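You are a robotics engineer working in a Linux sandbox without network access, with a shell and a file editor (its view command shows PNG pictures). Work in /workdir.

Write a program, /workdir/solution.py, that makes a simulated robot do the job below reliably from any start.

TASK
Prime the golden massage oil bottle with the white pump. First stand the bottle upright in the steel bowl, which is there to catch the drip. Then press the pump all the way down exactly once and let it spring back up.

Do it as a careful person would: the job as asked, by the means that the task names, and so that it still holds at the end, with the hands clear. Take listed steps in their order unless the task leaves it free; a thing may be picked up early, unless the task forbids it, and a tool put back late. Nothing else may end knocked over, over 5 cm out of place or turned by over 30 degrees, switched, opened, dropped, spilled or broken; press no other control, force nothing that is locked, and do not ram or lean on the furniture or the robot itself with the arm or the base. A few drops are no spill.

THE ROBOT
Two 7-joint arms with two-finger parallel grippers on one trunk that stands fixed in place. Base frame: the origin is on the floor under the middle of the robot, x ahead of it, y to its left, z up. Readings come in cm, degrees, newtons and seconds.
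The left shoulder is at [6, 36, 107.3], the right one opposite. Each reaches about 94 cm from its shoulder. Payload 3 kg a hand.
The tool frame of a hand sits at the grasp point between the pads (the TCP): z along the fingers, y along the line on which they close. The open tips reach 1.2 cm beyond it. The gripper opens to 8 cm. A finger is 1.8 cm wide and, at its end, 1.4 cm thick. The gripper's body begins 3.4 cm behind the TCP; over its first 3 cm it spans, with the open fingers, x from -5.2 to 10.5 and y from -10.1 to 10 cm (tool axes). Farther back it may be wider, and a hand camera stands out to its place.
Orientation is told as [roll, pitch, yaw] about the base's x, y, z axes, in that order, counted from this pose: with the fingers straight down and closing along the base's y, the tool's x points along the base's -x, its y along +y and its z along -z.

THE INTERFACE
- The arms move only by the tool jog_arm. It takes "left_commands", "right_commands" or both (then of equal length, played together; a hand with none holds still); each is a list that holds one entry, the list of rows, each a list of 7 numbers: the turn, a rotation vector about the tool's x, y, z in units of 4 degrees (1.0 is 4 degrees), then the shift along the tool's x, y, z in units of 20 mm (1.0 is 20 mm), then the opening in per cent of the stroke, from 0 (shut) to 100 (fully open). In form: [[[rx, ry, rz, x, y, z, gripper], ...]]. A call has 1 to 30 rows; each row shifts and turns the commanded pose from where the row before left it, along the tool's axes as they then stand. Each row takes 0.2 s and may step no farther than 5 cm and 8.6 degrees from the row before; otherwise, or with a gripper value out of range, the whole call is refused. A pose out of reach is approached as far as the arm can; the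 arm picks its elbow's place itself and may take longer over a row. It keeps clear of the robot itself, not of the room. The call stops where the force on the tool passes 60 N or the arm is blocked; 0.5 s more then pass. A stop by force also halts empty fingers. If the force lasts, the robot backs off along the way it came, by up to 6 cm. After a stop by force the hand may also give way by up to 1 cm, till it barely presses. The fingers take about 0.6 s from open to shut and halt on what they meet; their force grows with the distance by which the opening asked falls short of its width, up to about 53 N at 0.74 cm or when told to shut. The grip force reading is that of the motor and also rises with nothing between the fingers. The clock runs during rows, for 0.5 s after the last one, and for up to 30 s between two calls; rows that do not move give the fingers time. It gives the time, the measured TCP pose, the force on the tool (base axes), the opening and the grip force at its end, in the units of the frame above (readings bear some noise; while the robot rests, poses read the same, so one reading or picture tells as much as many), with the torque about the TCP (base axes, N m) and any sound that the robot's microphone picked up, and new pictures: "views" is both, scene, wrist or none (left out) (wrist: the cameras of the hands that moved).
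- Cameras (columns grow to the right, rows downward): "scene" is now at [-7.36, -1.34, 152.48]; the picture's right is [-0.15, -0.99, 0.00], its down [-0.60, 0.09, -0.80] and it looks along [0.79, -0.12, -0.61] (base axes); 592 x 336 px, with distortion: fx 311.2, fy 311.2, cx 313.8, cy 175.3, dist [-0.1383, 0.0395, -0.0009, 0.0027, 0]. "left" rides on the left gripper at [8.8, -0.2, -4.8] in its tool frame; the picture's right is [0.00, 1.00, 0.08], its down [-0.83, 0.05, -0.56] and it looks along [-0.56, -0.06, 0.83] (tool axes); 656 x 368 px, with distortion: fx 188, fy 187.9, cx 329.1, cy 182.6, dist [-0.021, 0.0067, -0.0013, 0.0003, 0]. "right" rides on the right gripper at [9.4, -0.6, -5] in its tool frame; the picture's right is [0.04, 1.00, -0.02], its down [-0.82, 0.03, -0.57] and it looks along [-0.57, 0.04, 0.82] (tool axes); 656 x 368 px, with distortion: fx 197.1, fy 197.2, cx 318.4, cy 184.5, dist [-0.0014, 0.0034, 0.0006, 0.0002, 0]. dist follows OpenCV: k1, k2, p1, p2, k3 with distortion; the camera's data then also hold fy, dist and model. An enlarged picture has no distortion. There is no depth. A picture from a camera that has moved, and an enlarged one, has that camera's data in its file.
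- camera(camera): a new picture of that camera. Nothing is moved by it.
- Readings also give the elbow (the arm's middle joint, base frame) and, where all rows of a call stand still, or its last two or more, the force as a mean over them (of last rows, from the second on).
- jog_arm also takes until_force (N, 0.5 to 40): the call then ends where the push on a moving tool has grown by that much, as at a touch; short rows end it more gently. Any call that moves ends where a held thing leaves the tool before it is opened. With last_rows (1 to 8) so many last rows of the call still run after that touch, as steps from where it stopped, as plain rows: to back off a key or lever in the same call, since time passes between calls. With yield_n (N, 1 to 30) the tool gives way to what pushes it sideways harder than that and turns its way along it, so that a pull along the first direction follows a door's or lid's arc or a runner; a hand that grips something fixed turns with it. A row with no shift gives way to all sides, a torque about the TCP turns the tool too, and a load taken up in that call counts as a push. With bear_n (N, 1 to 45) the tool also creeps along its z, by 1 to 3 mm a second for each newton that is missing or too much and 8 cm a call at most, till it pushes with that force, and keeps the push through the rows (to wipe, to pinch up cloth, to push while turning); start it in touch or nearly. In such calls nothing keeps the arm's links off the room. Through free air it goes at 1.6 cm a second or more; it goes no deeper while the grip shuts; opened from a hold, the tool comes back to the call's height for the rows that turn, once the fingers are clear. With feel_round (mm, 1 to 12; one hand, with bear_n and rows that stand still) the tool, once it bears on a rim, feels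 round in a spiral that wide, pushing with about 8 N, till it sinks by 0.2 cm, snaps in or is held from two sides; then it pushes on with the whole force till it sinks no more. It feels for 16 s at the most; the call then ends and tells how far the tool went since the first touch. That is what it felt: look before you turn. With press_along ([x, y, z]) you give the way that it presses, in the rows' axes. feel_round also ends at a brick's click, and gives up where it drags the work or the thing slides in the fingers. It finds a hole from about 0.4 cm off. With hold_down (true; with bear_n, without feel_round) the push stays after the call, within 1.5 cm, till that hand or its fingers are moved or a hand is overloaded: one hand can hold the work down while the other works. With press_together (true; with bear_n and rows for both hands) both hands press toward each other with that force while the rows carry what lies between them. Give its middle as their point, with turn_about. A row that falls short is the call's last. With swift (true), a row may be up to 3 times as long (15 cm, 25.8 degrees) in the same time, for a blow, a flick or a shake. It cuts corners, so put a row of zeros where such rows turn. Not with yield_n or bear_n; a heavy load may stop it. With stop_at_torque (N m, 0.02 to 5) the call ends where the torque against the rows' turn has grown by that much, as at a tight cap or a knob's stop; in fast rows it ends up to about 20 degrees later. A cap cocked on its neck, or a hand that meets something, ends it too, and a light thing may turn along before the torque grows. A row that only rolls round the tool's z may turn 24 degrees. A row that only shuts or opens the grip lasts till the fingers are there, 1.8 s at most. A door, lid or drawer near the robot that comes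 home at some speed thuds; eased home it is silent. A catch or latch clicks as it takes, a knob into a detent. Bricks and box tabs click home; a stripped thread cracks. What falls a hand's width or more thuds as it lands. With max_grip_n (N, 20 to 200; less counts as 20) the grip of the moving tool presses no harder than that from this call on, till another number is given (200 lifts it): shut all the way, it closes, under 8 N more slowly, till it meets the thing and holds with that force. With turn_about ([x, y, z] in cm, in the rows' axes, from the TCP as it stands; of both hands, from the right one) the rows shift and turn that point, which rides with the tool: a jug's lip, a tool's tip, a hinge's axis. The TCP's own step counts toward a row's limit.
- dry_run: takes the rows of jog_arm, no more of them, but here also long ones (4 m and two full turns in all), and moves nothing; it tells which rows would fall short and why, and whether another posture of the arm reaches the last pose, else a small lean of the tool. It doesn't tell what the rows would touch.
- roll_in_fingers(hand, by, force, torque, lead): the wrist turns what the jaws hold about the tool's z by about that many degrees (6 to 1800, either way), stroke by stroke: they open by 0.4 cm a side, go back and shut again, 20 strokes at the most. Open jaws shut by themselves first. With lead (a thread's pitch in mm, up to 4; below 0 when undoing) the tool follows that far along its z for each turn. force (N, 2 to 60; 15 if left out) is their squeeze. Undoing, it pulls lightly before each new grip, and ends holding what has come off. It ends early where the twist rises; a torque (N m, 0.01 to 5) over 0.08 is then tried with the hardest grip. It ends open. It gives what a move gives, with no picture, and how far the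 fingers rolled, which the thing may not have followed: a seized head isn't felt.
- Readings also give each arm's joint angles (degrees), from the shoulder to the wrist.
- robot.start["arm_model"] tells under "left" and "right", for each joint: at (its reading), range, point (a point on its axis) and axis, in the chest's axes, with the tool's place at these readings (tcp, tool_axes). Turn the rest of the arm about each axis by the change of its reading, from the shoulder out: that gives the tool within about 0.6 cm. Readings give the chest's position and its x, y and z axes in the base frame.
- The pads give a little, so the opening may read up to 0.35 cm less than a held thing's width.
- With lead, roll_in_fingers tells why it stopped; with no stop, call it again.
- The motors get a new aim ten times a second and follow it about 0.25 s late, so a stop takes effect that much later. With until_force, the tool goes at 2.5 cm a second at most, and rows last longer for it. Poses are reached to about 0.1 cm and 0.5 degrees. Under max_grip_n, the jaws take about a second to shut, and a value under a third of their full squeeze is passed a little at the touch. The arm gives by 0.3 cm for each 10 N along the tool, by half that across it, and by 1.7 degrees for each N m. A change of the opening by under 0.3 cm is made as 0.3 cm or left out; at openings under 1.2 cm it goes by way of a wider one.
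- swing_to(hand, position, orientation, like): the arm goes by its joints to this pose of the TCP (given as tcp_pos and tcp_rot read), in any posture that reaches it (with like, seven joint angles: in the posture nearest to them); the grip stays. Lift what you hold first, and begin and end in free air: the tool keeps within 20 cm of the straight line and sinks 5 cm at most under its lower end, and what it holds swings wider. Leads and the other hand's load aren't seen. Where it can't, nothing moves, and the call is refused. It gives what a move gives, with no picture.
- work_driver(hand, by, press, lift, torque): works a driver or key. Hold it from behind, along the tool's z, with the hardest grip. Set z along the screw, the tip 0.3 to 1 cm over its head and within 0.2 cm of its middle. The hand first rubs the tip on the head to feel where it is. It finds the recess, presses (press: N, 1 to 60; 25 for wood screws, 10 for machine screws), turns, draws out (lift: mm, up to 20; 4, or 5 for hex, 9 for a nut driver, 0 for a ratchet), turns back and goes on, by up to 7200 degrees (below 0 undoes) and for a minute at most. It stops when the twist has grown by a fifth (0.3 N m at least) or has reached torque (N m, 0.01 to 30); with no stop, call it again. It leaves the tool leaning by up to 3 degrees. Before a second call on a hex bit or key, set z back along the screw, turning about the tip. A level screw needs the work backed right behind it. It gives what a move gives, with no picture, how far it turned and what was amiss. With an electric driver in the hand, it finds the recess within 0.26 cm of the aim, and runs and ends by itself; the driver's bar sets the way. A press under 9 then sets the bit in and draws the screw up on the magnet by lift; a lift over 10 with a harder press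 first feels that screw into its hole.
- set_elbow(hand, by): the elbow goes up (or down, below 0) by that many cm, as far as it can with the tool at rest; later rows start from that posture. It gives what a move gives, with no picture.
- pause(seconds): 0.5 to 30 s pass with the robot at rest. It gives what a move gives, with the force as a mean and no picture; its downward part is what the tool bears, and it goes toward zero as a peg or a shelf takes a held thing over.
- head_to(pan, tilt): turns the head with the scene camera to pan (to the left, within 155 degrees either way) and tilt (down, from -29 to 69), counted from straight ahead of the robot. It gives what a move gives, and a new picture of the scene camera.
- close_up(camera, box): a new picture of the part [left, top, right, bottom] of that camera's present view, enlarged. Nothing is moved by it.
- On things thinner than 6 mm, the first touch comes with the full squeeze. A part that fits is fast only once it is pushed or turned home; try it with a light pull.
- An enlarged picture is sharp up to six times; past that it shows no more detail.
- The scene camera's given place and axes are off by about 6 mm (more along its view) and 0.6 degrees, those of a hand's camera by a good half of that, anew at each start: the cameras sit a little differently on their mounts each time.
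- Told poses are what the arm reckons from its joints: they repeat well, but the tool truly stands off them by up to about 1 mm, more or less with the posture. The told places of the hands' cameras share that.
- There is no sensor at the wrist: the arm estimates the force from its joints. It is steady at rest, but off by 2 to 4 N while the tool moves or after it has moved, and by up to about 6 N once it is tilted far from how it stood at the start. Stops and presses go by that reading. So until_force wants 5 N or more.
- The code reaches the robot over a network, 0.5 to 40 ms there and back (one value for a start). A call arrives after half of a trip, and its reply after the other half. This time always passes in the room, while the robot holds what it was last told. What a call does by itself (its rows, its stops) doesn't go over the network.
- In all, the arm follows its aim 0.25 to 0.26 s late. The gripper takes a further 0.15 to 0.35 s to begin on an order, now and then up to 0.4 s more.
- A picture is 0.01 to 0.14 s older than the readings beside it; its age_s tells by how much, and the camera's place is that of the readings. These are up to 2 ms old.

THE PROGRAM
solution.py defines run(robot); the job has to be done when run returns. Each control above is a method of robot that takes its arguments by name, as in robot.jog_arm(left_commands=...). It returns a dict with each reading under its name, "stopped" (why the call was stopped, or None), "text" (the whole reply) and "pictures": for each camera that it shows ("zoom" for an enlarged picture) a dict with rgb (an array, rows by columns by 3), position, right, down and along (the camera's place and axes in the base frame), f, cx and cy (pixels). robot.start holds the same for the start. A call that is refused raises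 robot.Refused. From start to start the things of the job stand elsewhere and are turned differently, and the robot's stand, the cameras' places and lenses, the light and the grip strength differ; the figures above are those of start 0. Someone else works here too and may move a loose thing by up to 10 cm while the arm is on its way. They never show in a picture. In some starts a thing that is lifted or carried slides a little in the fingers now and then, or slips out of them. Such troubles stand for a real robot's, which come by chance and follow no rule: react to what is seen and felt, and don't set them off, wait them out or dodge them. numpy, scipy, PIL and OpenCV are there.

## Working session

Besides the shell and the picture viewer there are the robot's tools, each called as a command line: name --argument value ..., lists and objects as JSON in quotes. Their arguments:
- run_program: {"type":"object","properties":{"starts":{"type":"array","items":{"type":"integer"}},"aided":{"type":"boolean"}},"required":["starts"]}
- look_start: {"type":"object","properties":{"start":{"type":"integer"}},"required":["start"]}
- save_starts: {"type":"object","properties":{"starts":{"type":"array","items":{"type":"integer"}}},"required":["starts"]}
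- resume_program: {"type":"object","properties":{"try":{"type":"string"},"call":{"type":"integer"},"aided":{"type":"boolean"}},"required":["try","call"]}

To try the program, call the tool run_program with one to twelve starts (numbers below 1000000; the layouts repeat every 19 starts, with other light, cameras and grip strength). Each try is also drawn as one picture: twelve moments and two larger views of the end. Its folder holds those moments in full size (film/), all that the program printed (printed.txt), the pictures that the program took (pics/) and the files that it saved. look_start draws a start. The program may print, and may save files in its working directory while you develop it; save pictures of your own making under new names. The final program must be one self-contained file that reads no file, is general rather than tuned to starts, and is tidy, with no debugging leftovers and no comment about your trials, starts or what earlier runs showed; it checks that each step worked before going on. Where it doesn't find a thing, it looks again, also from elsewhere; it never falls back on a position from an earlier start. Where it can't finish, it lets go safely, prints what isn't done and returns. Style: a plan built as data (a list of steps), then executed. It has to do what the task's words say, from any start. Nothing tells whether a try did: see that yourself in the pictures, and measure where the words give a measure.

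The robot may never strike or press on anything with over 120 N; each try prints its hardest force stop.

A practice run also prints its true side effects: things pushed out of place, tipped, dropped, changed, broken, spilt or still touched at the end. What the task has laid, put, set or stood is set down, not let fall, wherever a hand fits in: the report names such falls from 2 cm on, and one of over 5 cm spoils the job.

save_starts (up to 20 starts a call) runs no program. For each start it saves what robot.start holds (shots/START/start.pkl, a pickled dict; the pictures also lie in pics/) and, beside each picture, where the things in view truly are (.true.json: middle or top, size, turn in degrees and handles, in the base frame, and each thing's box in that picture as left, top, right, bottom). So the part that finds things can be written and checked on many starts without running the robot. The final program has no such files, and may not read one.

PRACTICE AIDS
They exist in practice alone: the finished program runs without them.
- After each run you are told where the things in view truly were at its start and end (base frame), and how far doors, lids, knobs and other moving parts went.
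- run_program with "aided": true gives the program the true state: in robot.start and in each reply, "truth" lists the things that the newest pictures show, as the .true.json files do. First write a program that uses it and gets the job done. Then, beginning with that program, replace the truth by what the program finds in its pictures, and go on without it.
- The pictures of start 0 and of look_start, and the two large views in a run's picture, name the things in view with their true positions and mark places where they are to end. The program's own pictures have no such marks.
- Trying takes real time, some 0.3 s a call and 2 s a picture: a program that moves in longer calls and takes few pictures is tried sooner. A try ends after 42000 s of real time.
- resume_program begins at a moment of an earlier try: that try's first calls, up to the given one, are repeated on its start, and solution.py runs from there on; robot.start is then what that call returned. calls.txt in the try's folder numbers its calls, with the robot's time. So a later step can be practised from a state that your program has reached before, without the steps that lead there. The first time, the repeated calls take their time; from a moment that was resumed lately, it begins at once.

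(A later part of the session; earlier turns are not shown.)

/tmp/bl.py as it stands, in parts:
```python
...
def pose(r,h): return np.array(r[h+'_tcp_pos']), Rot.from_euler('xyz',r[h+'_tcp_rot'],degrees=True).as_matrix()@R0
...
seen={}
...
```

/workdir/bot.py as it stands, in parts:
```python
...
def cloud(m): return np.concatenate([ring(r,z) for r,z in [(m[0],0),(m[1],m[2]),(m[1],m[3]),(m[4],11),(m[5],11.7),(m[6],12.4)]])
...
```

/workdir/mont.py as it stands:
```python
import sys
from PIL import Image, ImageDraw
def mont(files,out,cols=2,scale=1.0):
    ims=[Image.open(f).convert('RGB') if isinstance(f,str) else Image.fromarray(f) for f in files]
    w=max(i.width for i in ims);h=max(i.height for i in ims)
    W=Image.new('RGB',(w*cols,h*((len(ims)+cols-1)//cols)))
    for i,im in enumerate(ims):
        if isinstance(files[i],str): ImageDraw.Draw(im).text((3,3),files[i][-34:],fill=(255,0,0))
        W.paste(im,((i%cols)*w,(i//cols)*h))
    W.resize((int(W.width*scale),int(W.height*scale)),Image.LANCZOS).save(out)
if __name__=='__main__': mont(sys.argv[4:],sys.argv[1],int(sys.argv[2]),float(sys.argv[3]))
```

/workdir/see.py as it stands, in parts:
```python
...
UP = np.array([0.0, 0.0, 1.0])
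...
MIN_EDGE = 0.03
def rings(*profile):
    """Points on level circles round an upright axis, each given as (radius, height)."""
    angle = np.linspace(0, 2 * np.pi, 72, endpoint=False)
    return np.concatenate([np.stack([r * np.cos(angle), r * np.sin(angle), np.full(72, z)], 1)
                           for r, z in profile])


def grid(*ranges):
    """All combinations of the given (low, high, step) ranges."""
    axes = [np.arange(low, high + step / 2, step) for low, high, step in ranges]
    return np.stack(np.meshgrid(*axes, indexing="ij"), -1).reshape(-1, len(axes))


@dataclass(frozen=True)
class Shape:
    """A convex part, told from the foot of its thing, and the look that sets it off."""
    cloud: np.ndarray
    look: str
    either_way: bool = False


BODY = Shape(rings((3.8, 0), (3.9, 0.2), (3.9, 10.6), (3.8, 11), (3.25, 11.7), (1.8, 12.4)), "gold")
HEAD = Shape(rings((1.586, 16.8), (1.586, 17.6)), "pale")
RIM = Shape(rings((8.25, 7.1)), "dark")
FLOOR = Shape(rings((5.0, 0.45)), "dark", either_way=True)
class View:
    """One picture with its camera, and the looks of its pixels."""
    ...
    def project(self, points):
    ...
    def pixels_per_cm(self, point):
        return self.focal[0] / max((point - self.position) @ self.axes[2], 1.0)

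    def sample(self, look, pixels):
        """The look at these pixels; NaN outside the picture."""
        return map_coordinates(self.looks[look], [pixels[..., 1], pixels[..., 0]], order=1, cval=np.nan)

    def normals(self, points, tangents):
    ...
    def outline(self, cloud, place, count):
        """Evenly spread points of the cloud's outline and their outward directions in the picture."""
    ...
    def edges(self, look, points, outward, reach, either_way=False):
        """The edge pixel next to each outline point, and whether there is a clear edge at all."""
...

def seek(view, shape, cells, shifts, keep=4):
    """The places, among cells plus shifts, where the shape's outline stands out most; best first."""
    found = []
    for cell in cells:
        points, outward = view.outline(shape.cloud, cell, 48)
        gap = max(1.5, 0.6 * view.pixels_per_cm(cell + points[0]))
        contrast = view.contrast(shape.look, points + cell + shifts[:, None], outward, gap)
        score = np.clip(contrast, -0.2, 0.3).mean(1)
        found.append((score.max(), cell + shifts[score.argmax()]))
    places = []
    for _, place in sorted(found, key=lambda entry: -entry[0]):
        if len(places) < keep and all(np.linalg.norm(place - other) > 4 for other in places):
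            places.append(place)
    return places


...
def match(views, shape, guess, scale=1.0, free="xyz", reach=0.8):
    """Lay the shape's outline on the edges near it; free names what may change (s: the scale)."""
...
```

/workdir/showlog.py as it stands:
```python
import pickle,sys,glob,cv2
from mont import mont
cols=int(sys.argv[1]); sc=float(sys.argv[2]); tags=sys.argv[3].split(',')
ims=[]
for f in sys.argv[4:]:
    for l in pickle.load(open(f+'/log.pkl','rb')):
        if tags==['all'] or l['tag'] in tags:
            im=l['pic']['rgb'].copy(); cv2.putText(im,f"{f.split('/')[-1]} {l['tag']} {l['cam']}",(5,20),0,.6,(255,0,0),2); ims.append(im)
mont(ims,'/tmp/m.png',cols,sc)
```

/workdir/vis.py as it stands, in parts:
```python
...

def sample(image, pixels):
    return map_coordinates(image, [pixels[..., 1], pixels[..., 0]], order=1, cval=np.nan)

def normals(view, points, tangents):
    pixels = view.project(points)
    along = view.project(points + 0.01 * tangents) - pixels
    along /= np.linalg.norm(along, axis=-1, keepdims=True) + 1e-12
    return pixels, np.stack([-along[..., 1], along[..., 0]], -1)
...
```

```bash
cd /workdir && cat > t4.py <<'E'
import glob,pickle
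from see import *; from base import pose
off=pickle.load(open('off.pkl','rb'))
for (f,cam),o in off.items():
    if '008' not in f: continue
    for l in pickle.load(open(f,'rb')):
        if l['cam']!=cam or l['tag'] not in('over','low'): continue
        p,R=pose(l['r'],cam); v=View(l['pic'],R@o); h=np.array(l['T']['massage oil pump']['handles'][0]); c=np.array(l['T']['massage oil bottle']['centre'])
        fw=R[:,2]*[1,1,0]; fw/=np.linalg.norm(fw); B=np.array([fw,np.cross(UP,fw),UP]); ax=(h-c)/np.linalg.norm(h-c)
        m=match([v],BODY,p-15.4*UP,reach=.8); mh=match([v],HEAD,p-15.4*UP,reach=.4)
        b=l['T']['rinsing bowl']; w=np.array([*b['centre'][:2],b['foot_top_z'][0]]); mb=match([v],RIM,w,free='xy',reach=.8)
        r=lambda a:np.round(a,1).tolist()
        print(f[14:-8],l['tag'],round(np.degrees(np.arccos(-R[2,2]))),'head',r(B@(h-p-2.5*UP)),'foot',r(B@(h-17.9*ax-p+15.4*UP)),'body',np.round(B@(m.place-p+15.4*UP),2),round(m.share,2),'hd',round(mh.share,2),'rim',r((mb.place-w)[:2]),round(mb.share,2))
E
python t4.py; python showlog.py 3 0.8 low runs/008_start{12,17,6,10,20,23}
```

```text
10 over 28 head [-0.0, -0.1, 0.0] foot [-0.0, -0.1, 0.0] body [0.03 0.06 0.16] 0.38 hd 0.12 rim [-0.2, 0.2] 0.54
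10 low 28 head [-0.0, -0.1, 0.0] foot [-0.2, 0.0, 0.0] body [-0.29 -0.22  0.64] 0.17 hd 0.25 rim [-0.0, 0.1] 0.68
12 over 28 head [-0.2, 0.1, -0.2] foot [1.1, -0.1, -0.2] body [ 0.53  0.   -0.09] 0.39 hd 0.41 rim [-0.1, 0.0] 0.67
12 low 28 head [-0.2, 0.1, -0.2] foot [1.0, 0.1, -0.1] body [-0.04  0.31  0.69] 0.16 hd 0.41 rim [-0.1, -0.0] 0.62
14 over 40 head [0.2, -0.0, 0.0] foot [-0.0, -0.1, 0.0] body [ 0.18 -0.    0.07] 0.59 hd 0.16 rim [0.0, 0.1] 0.57
14 low 40 head [0.2, -0.0, 0.0] foot [0.2, -0.0, 0.0] body [ 0.  0. -0.] 0.0 hd 0.16 rim [-0.0, 0.2] 0.69
15 over 46 head [-0.1, -0.1, 0.1] foot [0.2, -0.1, 0.1] body [ 0.07 -0.02  0.09] 0.52 hd 0.15 rim [-0.0, 0.1] 0.62
15 low 46 head [-0.1, -0.1, 0.1] foot [0.1, -0.0, 0.1] body [-0.11  0.02 -0.29] 0.26 hd 0.16 rim [-0.1, 0.1] 0.64
16 over 28 head [-0.1, 0.0, -0.0] foot [-0.1, 0.0, -0.0] body [-0.12 -0.01 -0.18] 0.42 hd 0.0 rim [-0.1, 0.0] 0.7
16 low 28 head [-0.0, -0.0, -0.0] foot [0.0, 0.1, -0.0] body [-0.13 -0.16  0.76] 0.12 hd 0.0 rim [-0.1, 0.0] 0.63
17 over 28 head [-0.2, -0.0, -0.2] foot [1.0, 0.0, -0.1] body [ 0.29  0.07 -0.34] 0.42 hd 0.0 rim [-0.1, 0.1] 0.63
17 low 28 head [-0.2, 0.1, -0.2] foot [1.0, -0.0, -0.1] body [ 0.03 -0.09  0.6 ] 0.18 hd 0.0 rim [-0.1, 0.1] 0.62
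18 over 34 head [-0.0, -0.0, -0.1] foot [0.3, 0.0, -0.1] body [ 0.21 -0.   -0.09] 0.52 hd 0.16 rim [-0.0, 0.0] 0.63
18 low 34 head [-0.1, -0.1, -0.1] foot [0.5, 0.1, -0.1] body [ 0.11 -0.02 -0.38] 0.41 hd 0.12 rim [0.0, 0.1] 0.61
20 over 22 head [-0.0, -0.1, -0.0] foot [0.0, 0.1, -0.0] body [0.13 0.01 0.28] 0.61 hd 0.1 rim [-0.0, -0.0] 0.68
20 low 22 head [-0.0, -0.0, 0.0] foot [-0.0, -0.0, -0.0] body [-0.08  0.01 -0.19] 0.37 hd 0.15 rim [-0.0, -0.0] 0.52
23 over 34 head [-0.0, 0.1, 0.0] foot [0.1, 0.2, 0.0] body [ 0.1  -0.03  0.05] 0.53 hd 0.15 rim [-0.2, -0.3] 0.43
23 low 34 head [-0.0, 0.1, 0.0] foot [0.0, 0.3, 0.0] body [0.11 0.36 1.17] 0.18 hd 0.12 rim [-0.1, -0.3] 0.54
3 over 46 head [0.0, 0.1, 0.0] foot [0.3, 0.0, 0.0] body [0.2  0.   0.27] 0.56 hd 0.13 rim [0.0, -0.0] 0.49
3 low 46 head [0.0, 0.1, 0.0] foot [0.2, 0.0, 0.0] body [0.21 0.01 0.02] 0.14 hd 0.41 rim [-0.0, -0.1] 0.62
6 over 22 head [-0.3, -0.0, -0.3] foot [1.1, -0.2, -0.3] body [ 0.47 -0.01 -0.21] 0.37 hd 0.33 rim [-0.1, 0.2] 0.67
6 low 22 head [-0.2, -0.1, -0.3] foot [1.1, -0.1, -0.2] body [ 0.  0. -0.] 0.0 hd 0.33 rim [0.0, 0.0] 0.58
```

View /tmp/m.png

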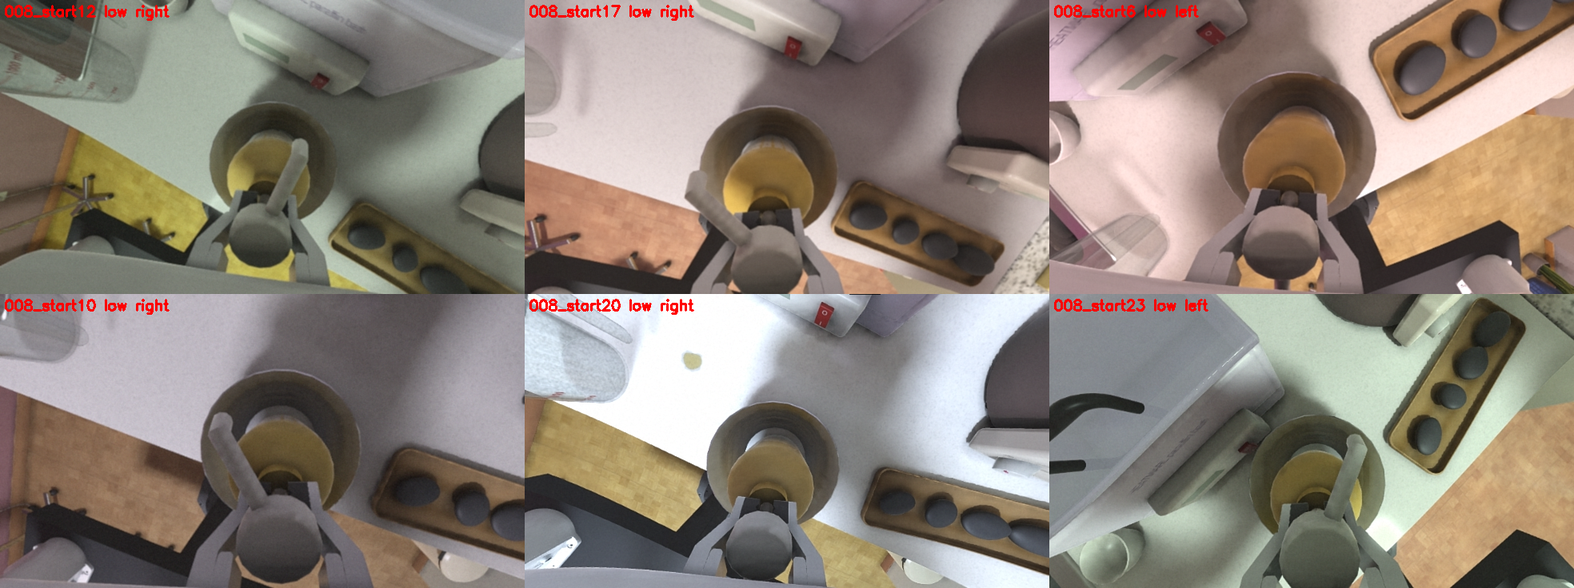

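```bash
cd /workdir && grep -v '^cand' runs/008_start20/out.txt | cut -c1-230 | sed -n 3,24p; cat runs/008_start20/printed.txt | tail; ls runs/008_start20; python showlog.py 3 0.8 pre,at,moved runs/008_start20 runs/008_start6
```

```text
   truth [76.4, 2.1, 97.4] 0 [ 76.4   2.1 108.4] -0.0 [ 62.8 -11.8  94. ]
bowl 14.7 right [56.82, -14.3, 117.45] [-0.2, 21.9, -156.9] F [1.0, -0.4, 0.0] w 7.99 0.1 None []
hover 16.7 right [70.25, 0.1, 120.42] [0.1, 21.9, -162.1] F [1.1, -1.2, -1.7] w 7.99 0.1 None []
   truth [76.4, 2.1, 97.4] 0 [ 76.4   2.1 108.4] -0.0 [ 62.8 -11.8  94. ]
pre 17.9 right [70.27, 0.07, 112.42] [0.1, 22.0, -162.0] F [1.8, 0.0, -0.7] w 7.99 0.0 None []
   truth [76.4, 2.1, 97.4] 0 [ 76.4   2.1 108.4] -0.0 [ 62.8 -11.8  94. ]
pre2 19.5 right [74.25, 1.42, 111.43] [-0.4, 22.1, -162.1] F [0.4, -0.5, -1.5] w 7.99 0.1 None []
at 21.7 right [75.33, 1.8, 109.01] [-0.5, 22.5, -162.0] F [1.6, -0.7, 3.1] w 7.99 0.2 stopped in row 8 (right hand): the force on the tool changed by as much as was asked; the commanded pose now lies on the row's line, as far alon
   truth [75.1, 8.7, 97.4] 0 [ 75.1   8.7 108.3] 0.13 [ 62.8 -11.8  94. ]
moved 22.9 right [72.8, 1.02, 114.9] [0.2, 21.8, -162.2] F [1.8, 0.6, -2.1] w 7.99 0.0 None []
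   truth [75.1, 8.7, 97.4] 0 [ 75.1   8.7 108.4] -0.0 [ 62.8 -11.8  94. ]
hover 24.2 right [69.16, 6.15, 120.43] [0.6, 21.8, -156.7] F [0.7, -1.5, -1.5] w 7.99 0.1 None []
   truth [75.1, 8.7, 97.4] 0 [ 75.1   8.7 108.4] -0.0 [ 62.8 -11.8  94. ]
pre 25.5 right [69.07, 6.15, 112.4] [-0.4, 22.2, -157.0] F [1.5, -0.1, 0.9] w 7.99 0.0 None []
   truth [75.1, 8.7, 97.4] 0 [ 75.1   8.7 108.4] -0.0 [ 62.8 -11.8  94. ]
pre2 27.1 right [73.09, 7.9, 111.38] [0.2, 21.8, -156.8] F [-0.4, -0.5, -0.5] w 7.99 0.2 None []
at 30.0 right [75.15, 8.76, 105.86] [0.1, 21.8, -157.4] F [0.6, -0.8, 0.1] w 7.99 0.0 None []
   truth [75.1, 8.7, 97.4] 0 [ 75.1   8.7 108.4] -0.0 [ 62.8 -11.8  94. ]
[-121.0, -50.5, 136.5, 62.5, 33.6, 56.6, -182.5]
shut 31.8 right [75.11, 8.76, 105.92] [-0.1, 22.0, -157.4] F [0.3, -0.1, -0.3] w 0.91 48.8 None []
   truth [75.1, 8.7, 97.4] 0 [ 75.1   8.7 108.4] -0.0 [ 62.8 -11.8  94. ]
lift 34.2 right [75.14, 8.79, 107.39] [-0.2, 22.0, -157.5] F [0.5, -0.5, -6.8] w 0.91 48.9 None []
calls.txt
film
film.png
log.pkl
out.txt
pics
printed.txt
solution.py
```

View /tmp/m.png

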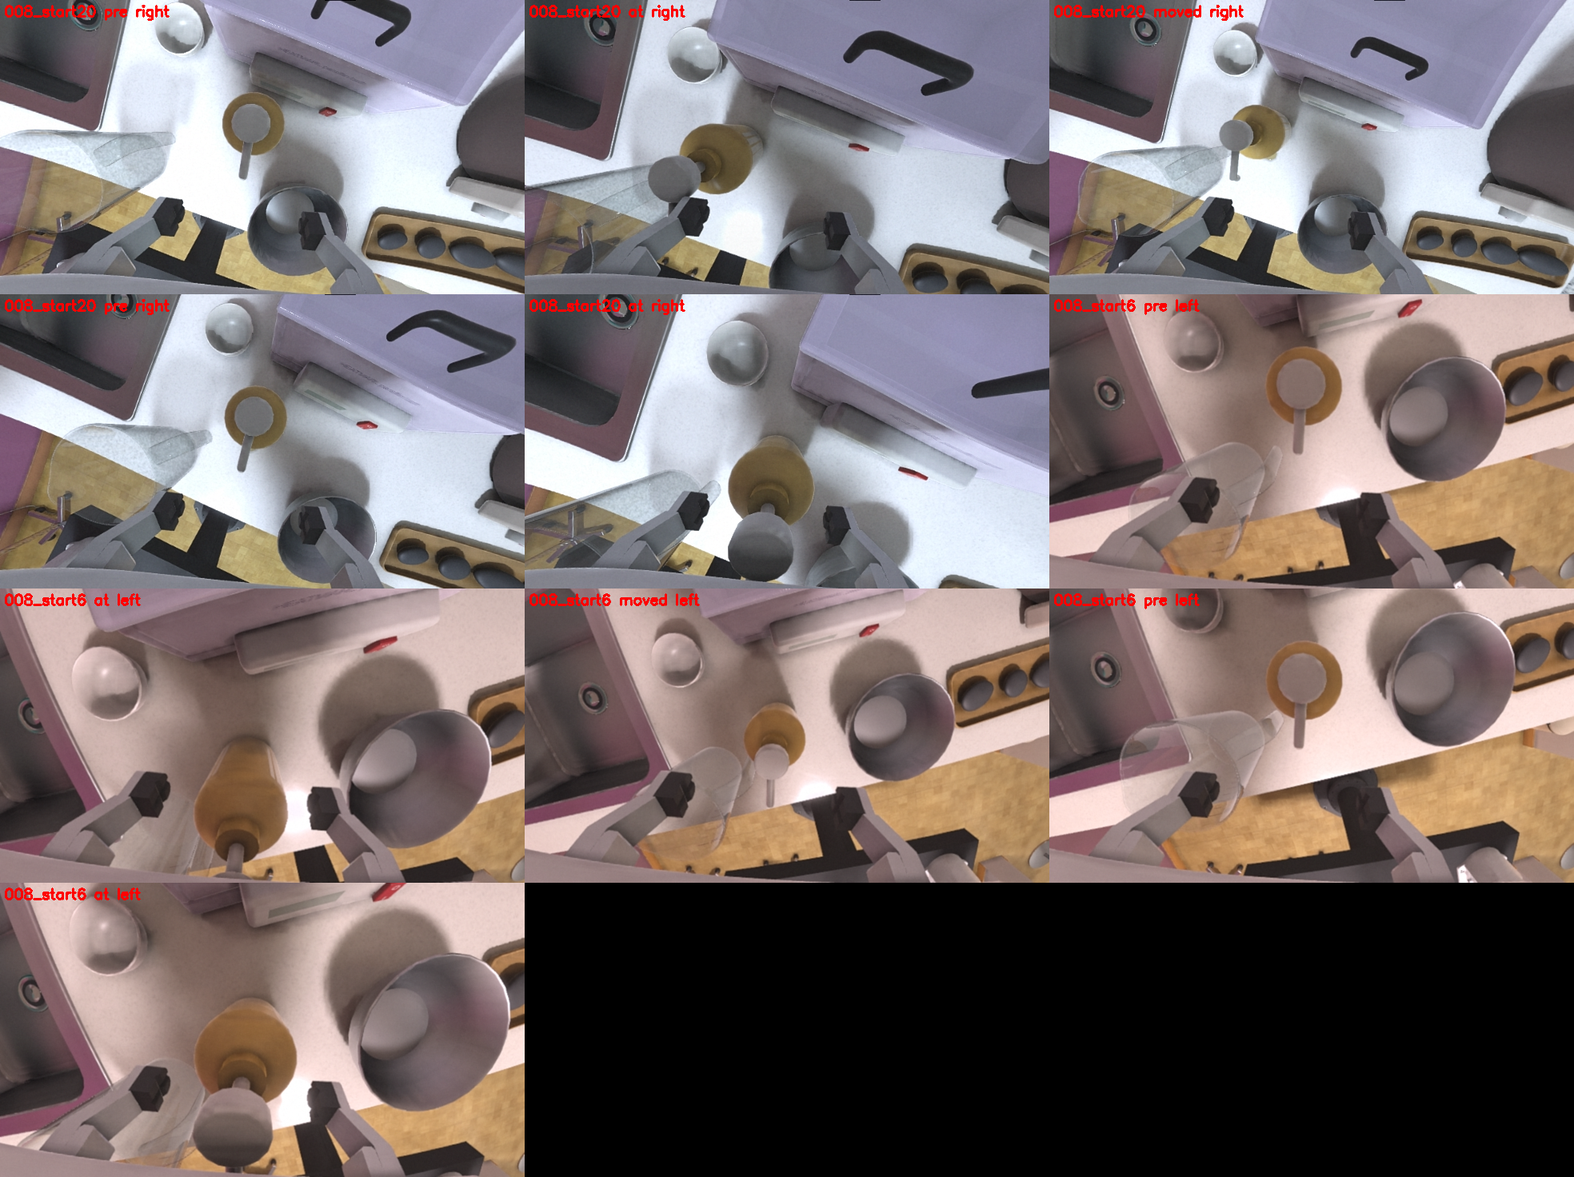

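```bash
cd /workdir && python - <<'E'
s=open('see.py').read()
i=s.index('def seek(')
s=s[:i]+'''def seek(view, shape, low, high, levels, step, keep=3):
    """The places between two corners, at the given levels, where edges run along the shape's outline; best first."""
    middle = np.append(np.add(low, high) / 2, np.mean(levels))
    blur = max(0.1, 0.4 * step * view.pixels_per_cm(middle + shape.cloud.mean(0)) - 0.5)
    rise = np.gradient(cv2.GaussianBlur(view.looks[shape.look], (0, 0), blur) * np.hypot(1, blur))
    down, right = rise / np.maximum(np.hypot(*rise), 2 * MIN_EDGE)
    shifts = grid((-2, 2 - step, step), (-2, 2 - step, step), (0, 0, 1))
    found = []
    for x, y in grid((low[0], high[0], 4), (low[1], high[1], 4)):
        for level in levels:
            cell = np.array([x, y, level])
            points, outward = view.outline(shape.cloud, cell, 48)
            pixels = view.project(points + cell + shifts[:, None])
            a, b = sample(right, pixels), sample(down, pixels)
            across, along = a * outward[:, 0] + b * outward[:, 1], a * outward[:, 1] - b * outward[:, 0]
            across = np.abs(across) if shape.shiny else -across
            score = np.nan_to_num(np.clip(across - 2 * np.abs(along), 0, 1)).mean(1)
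            found.append((score.max(), cell + shifts[score.argmax()]))
    places = []
    for _, place in sorted(found, key=lambda entry: -entry[0]):
        if len(places) < keep and all(view.apart(place, other) > 4 for other in places):
            places.append(place)
    return places


@dataclass
class Match:
    """A shape laid on pictures: its place, its size against the model, its lean and the share of its outline seen."""
    place: np.ndarray
    scale: float
    lean: np.ndarray
    share: float


def match(views, shape, guess, scale=1.0, free="xyz", reach=0.8):
    """Lay the shape's outline on the edges within reach (cm).

    free names what may change: x, y, z the place, s the scale, u and v the lean along x and y.
    """
    state = np.array([*guess, scale, 0.0, 0.0])
    index = ["xyzsuv".index(name) for name in free]

    def warp():
        return state[3] * np.array([[1, 0, 0], [0, 1, 0], [state[4], state[5], 1]])

    def gaps(values):
        state[index] = values
        return np.concatenate([((view.project(points @ warp() + state[:3]) - edge) * outward).sum(1)
                               for view, points, edge, outward in targets])

    for width in (reach, reach / 2, reach / 4, reach / 6):
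        targets = []
        for view in views:
            points, outward = view.outline(shape.cloud @ warp(), state[:3], 120)
            near = max(2.0, width * view.pixels_per_cm(state[:3] + points[0]))
            edge, clear = view.edges(shape.look, points + state[:3], outward, near, shape.shiny)
            targets.append((view, points[clear] @ np.linalg.inv(warp()), edge[clear], outward[clear]))
        if len(gaps(state[index])) < 15:
            return Match(np.array(guess), scale, np.zeros(2), 0.0)
        left = gaps(least_squares(gaps, state[index], loss="cauchy", f_scale=max(0.7, near / 4)).x)
    share = (np.abs(left) < max(1.2, near / 2)).sum() / (120 * len(views))
    return Match(state[:3], state[3], state[4:], share)
'''
s=s.replace('either_way','shiny').replace('RIM = Shape(rings((8.25, 7.1)), "dark")','RIM = Shape(rings((8.25, 7.1)), "dark", shiny=True)')
s=s.replace('''    def sample(self, look, pixels):
        """The look at these pixels; NaN outside the picture."""
        return map_coordinates(self.looks[look], [pixels[..., 1], pixels[..., 0]], order=1, cval=np.nan)
''','''    def apart(self, point, other):
        """The distance between two points across the line of sight."""
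        return np.linalg.norm(self.project(point) - self.project(other)) / self.pixels_per_cm(point)

    def sample(self, look, pixels):
        return sample(self.looks[look], pixels)
''').replace('''@dataclass(frozen=True)
class Shape''','''def sample(image, pixels):
    """The image's values at these pixels; NaN outside it."""
    return map_coordinates(image, [pixels[..., 1], pixels[..., 0]], order=1, cval=np.nan)


@dataclass(frozen=True)
class Shape''')
s=s.replace('"tint":','"glow": np.sqrt(np.maximum(np.minimum(red, green) - blue + 25, 1)) / 12,\n                      "tint":')
open('see.py','w').write(s)
E
cat > t4.py <<'E'
import glob,pickle
from see import *; from base import pose
off=pickle.load(open('off.pkl','rb'))
r=lambda a:np.round(a,1).tolist()
for (f,cam),o in off.items():
    for l in pickle.load(open(f,'rb')):
        if l['cam']!=cam or l['tag'] not in('over','placedz'): continue
        p,R=pose(l['r'],cam); v=View(l['pic'],R@o); h=np.array(l['T']['massage oil pump']['handles'][0]); c=np.array(l['T']['massage oil bottle']['centre'])
        fw=R[:,2]*[1,1,0]; fw/=np.linalg.norm(fw); B=np.array([fw,np.cross(UP,fw),UP]); ax=(h-c)/np.linalg.norm(h-c)
        if l['tag']=='over':
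            if '008' not in f: continue
            s=f"{f[14:-8]} over foot {r(B@(h-17.9*ax-p+15.4*UP))}"
            for lk in('gold','glow'):
                m=match([v],Shape(BODY.cloud-15.4*UP,lk),p,free='zuv',reach=.8); s+=f" {r(B@np.append(-15.4*m.lean,m.place[2]-p[2]))} {m.share:.2f}"
        else:
            g=h-17.9*UP; s=f"{f[5:-8]} placed"
            for sh in (BODY,Shape(BODY.cloud,'glow'),HEAD):
                m=match([v],sh,g+[.2,.2,0]); s+=f" {r(m.place-g)} {m.share:.2f}"
        print(s)
E
python t4.py
```

```text
006_start1 placed [-0.2, -0.1, 0.2] 0.55 [-0.1, -0.0, 0.2] 0.71 [0.0, -0.1, 0.0] 0.93
006_start13 placed [-0.2, 0.1, -0.4] 0.17 [-0.2, 0.1, 0.0] 0.56 [-0.1, 0.1, -0.1] 0.93
006_start2 placed [-0.2, 0.0, 0.2] 0.22 [-0.1, 0.1, 0.1] 0.52 [-0.1, 0.1, -0.1] 0.93
006_start3 placed [2.1, 1.7, -3.3] 0.29 [2.2, 1.6, -1.8] 0.27 [0.2, 0.1, 0.9] 0.63
006_start4 placed [-0.3, 0.1, 0.2] 0.63 [-0.2, 0.1, 0.3] 0.69 [-0.1, 0.0, -0.1] 0.91
006_start5 placed [-0.2, 0.0, -0.4] 0.43 [-0.3, 0.0, 0.0] 0.34 [-0.1, 0.0, -0.1] 0.93
006_start7 placed [-0.3, 0.1, -0.1] 0.44 [-0.2, 0.1, -0.0] 0.65 [-0.1, 0.1, -0.2] 0.93
006_start8 placed [0.2, 0.2, 0.0] 0.00 [0.0, 0.0, 0.1] 0.57 [0.1, -0.0, -0.1] 0.92
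006_start9 placed [0.2, 0.2, 0.0] 0.00 [0.1, -0.1, -0.0] 0.49 [0.1, -0.0, -0.2] 0.93
10 over foot [-0.0, -0.1, 0.0] [-0.0, 0.2, 0.1] 0.36 [-0.0, 0.1, 0.1] 0.44
008_start10 placed [-0.0, -0.0, -0.2] 0.24 [-0.1, 0.0, -0.3] 0.25 [-0.0, -0.1, -0.1] 0.92
12 over foot [1.1, -0.1, -0.2] [1.3, 0.1, -0.2] 0.57 [1.2, -0.0, -0.1] 0.62
008_start12 placed [1.0, 0.6, 0.2] 0.22 [1.2, 0.6, 0.3] 0.38 [0.9, 0.1, 1.1] 0.28
14 over foot [-0.0, -0.1, 0.0] [0.6, -0.0, 0.1] 0.58 [0.5, 0.0, 0.1] 0.59
008_start14 placed [0.2, 0.2, 0.0] 0.00 [0.0, -0.0, 0.1] 0.40 [0.0, -0.1, -0.0] 0.92
15 over foot [0.2, -0.1, 0.1] [0.2, -0.1, 0.1] 0.53 [0.1, 0.0, 0.1] 0.56
008_start15 placed [0.2, 0.2, 0.0] 0.00 [-0.1, 0.2, 0.1] 0.42 [-0.1, 0.2, -0.0] 0.93
16 over foot [-0.1, 0.0, -0.0] [-0.5, 0.0, -0.2] 0.38 [-0.0, 0.0, 0.0] 0.52
008_start16 placed [0.2, 0.2, 0.0] 0.00 [-0.2, -0.0, 0.0] 0.52 [-0.1, -0.0, -0.1] 0.93
17 over foot [1.0, 0.0, -0.1] [1.1, 0.2, -0.4] 0.35 [1.1, 0.2, -0.2] 0.65
008_start17 placed [0.4, -0.1, 0.2] 0.17 [0.3, -0.1, 0.1] 0.19 [1.2, 0.7, 1.7] 0.16
18 over foot [0.3, 0.0, -0.1] [0.4, 0.1, -0.1] 0.43 [0.4, -0.1, -0.0] 0.53
008_start18 placed [0.2, 0.2, 0.0] 0.00 [-0.1, 0.0, -0.1] 0.42 [-0.1, 0.0, -0.2] 0.93
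20 over foot [0.0, 0.1, -0.0] [0.1, 0.0, 0.3] 0.57 [0.2, -0.0, 0.1] 0.65
008_start20 placed [0.2, 0.2, 0.0] 0.00 [-0.1, 0.0, -0.0] 0.29 [-0.1, -0.0, -0.0] 0.93
23 over foot [0.1, 0.2, 0.0] [0.2, -0.1, 0.0] 0.47 [0.2, -0.1, 0.1] 0.60
008_start23 placed [0.2, 0.2, 0.0] 0.00 [-0.2, -0.1, 0.1] 0.45 [-0.2, -0.1, -0.0] 0.93
3 over foot [0.3, 0.0, 0.0] [0.7, 0.0, 0.3] 0.56 [0.6, 0.1, 0.2] 0.55
008_start3 placed [-0.0, 0.1, 0.3] 0.14 [-0.0, 0.0, 0.1] 0.47 [0.0, 0.0, -0.1] 0.93
6 over foot [1.1, -0.2, -0.3] [1.2, 0.0, -0.3] 0.57 [1.1, 0.1, -0.3] 0.70
008_start6 placed [-0.6, -0.1, -2.4] 0.12 [0.2, 0.2, 0.0] 0.00 [1.1, -0.5, 1.2] 0.33
```

```bash
cd /workdir && python showlog.py 4 0.62 placedz runs/006_start{3,5,8} runs/008_start{10,12,17,20,6}; grep -A6 -E '^open' runs/008_start17/out.txt | cut -c1-160;  grep -A4 -E '^open' runs/006_start3/out.txt | cut -c1-160
```

```text
open 46.6 right [70.9, -11.19, 106.29] [-0.3, 27.7, -159.4] F [1.5, -2.9, -4.5] w 7.99 0.0 None []
back 48.6 right [67.89, -12.33, 112.19] [0.1, 28.2, -158.7] F [1.7, -2.2, -6.9] w 7.99 0.0 None []
 49.3 right [65.74, -13.34, 111.85] [-0.5, 28.1, -159.5] F [2.5, -1.9, -8.1] w 7.99 0.1 None []
   truth [67.4, -16.7, 103.0] 2 [ 67.  -16.4 114.1] -0.0 [ 70.5 -14.7  93.7]
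abovepump 51.3 right [67.09, -16.16, 117.76] [0.4, 27.9, -159.0] F [1.1, -1.1, -7.4] w 0.99 49.5 None []
abovepump 52.2 right [67.19, -16.28, 116.14] [0.4, 28.0, -158.9] F [1.1, -2.2, -6.4] w 0.99 49.7 None []
press 53.7 right [67.19, -16.29, 115.61] [0.4, 27.9, -158.9] F [1.5, -2.0, -6.7] w 0.96 49.9 None []
open 42.5 left [80.33, -5.04, 114.23] [0.4, 50.1, 147.2] F [-3.7, -3.3, -0.9] w 7.97 0.1 None []
back 44.4 left [76.42, -2.57, 117.99] [-0.3, 49.9, 146.7] F [-3.7, -2.0, -0.9] w 7.97 0.1 None []
   truth [80.0, -4.0, 98.3] 17 [ 77.3  -5.8 108.8] -0.0 [80.3 -6.6 96.5]
abovepump 46.6 left [77.18, -5.72, 110.97] [-0.2, 49.9, 146.3] F [-0.1, -3.1, 0.1] w 0.0 42.8 None []
press 48.1 left [77.15, -5.74, 110.64] [-0.3, 50.0, 146.2] F [-1.9, -2.1, 1.8] w 0.0 42.7 None []
```

View /tmp/m.png

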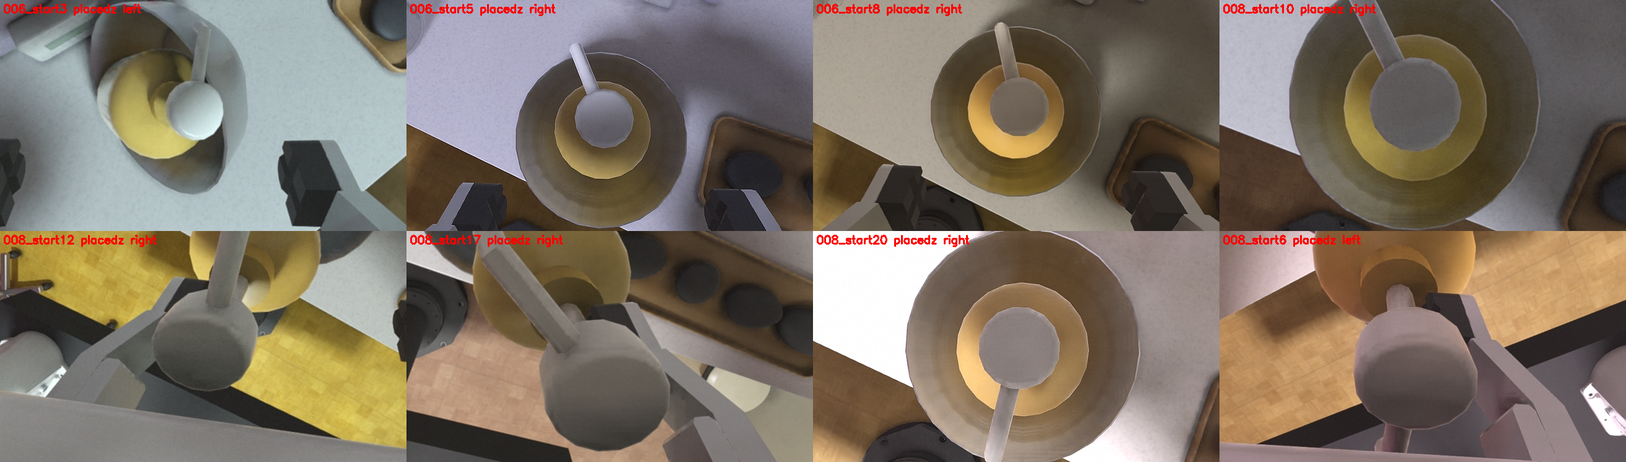

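```bash
cd /workdir && cut -c1-170 runs/009_start12/printed.txt; tail -22 runs/009_start12/solution.py
```

```text
            if s.r['stopped']: break
    def shift(s,h,d,n=1,still=0,tag='',**k):
        p,A=pose(s.r,h); s.jog(h,[[[0,0,0,*map(float,A.T@np.array(d)/2/n),s.g[h]]]*n+[[0,0,0,0,0,0,s.g[h]]]*still],tag,**k)
    def head(s): return np.array(s.T['massage oil pump']['handles'][0])
    def bowl(s): return np.array(s.T['rinsing bowl']['centre'])
    def say(s): print('   truth',s.T['massage oil bottle']['centre'],s.T['massage oil bottle']['tilt'],s.head(),s.T['massage oil pump']['now'],s.bowl())
PARK={'left':([46,33,128],aim(-25,55)),'right':([46,-33,128],aim(25,55))}
def run(robot):
    a=A(robot)
    import contextlib
    try:
        with open('out.txt','w') as f, contextlib.redirect_stdout(f): job(a,robot)
    finally: pickle.dump(a.log,open('log.pkl','wb'))
def job(a,robot):
    h='right';o='left'; c=a.look('x',h); a.say(); p,R=pose(a.r,h)
    a.zoom('z',h,p-R[:,2],2.2,c)
    for g in (18,26):
        a.g[h]=g; a.shift(h,[0,0,0],still=3,tag='open'); c=a.look('x',h); a.say(); a.zoom('z',h,p-R[:,2],2.2,c)
    for k in range(3):
        a.shift(h,[0,0,-.25],still=3,tag='down'); c=a.look('x',h); a.say(); a.zoom('z',h,p-R[:,2],2.2,c)
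    for g in (50,100):
        a.g[h]=g; a.shift(h,[0,0,0],still=3,tag='open'); c=a.look('x',h); a.say(); a.zoom('z',h,p-R[:,2],3.5,c)
```

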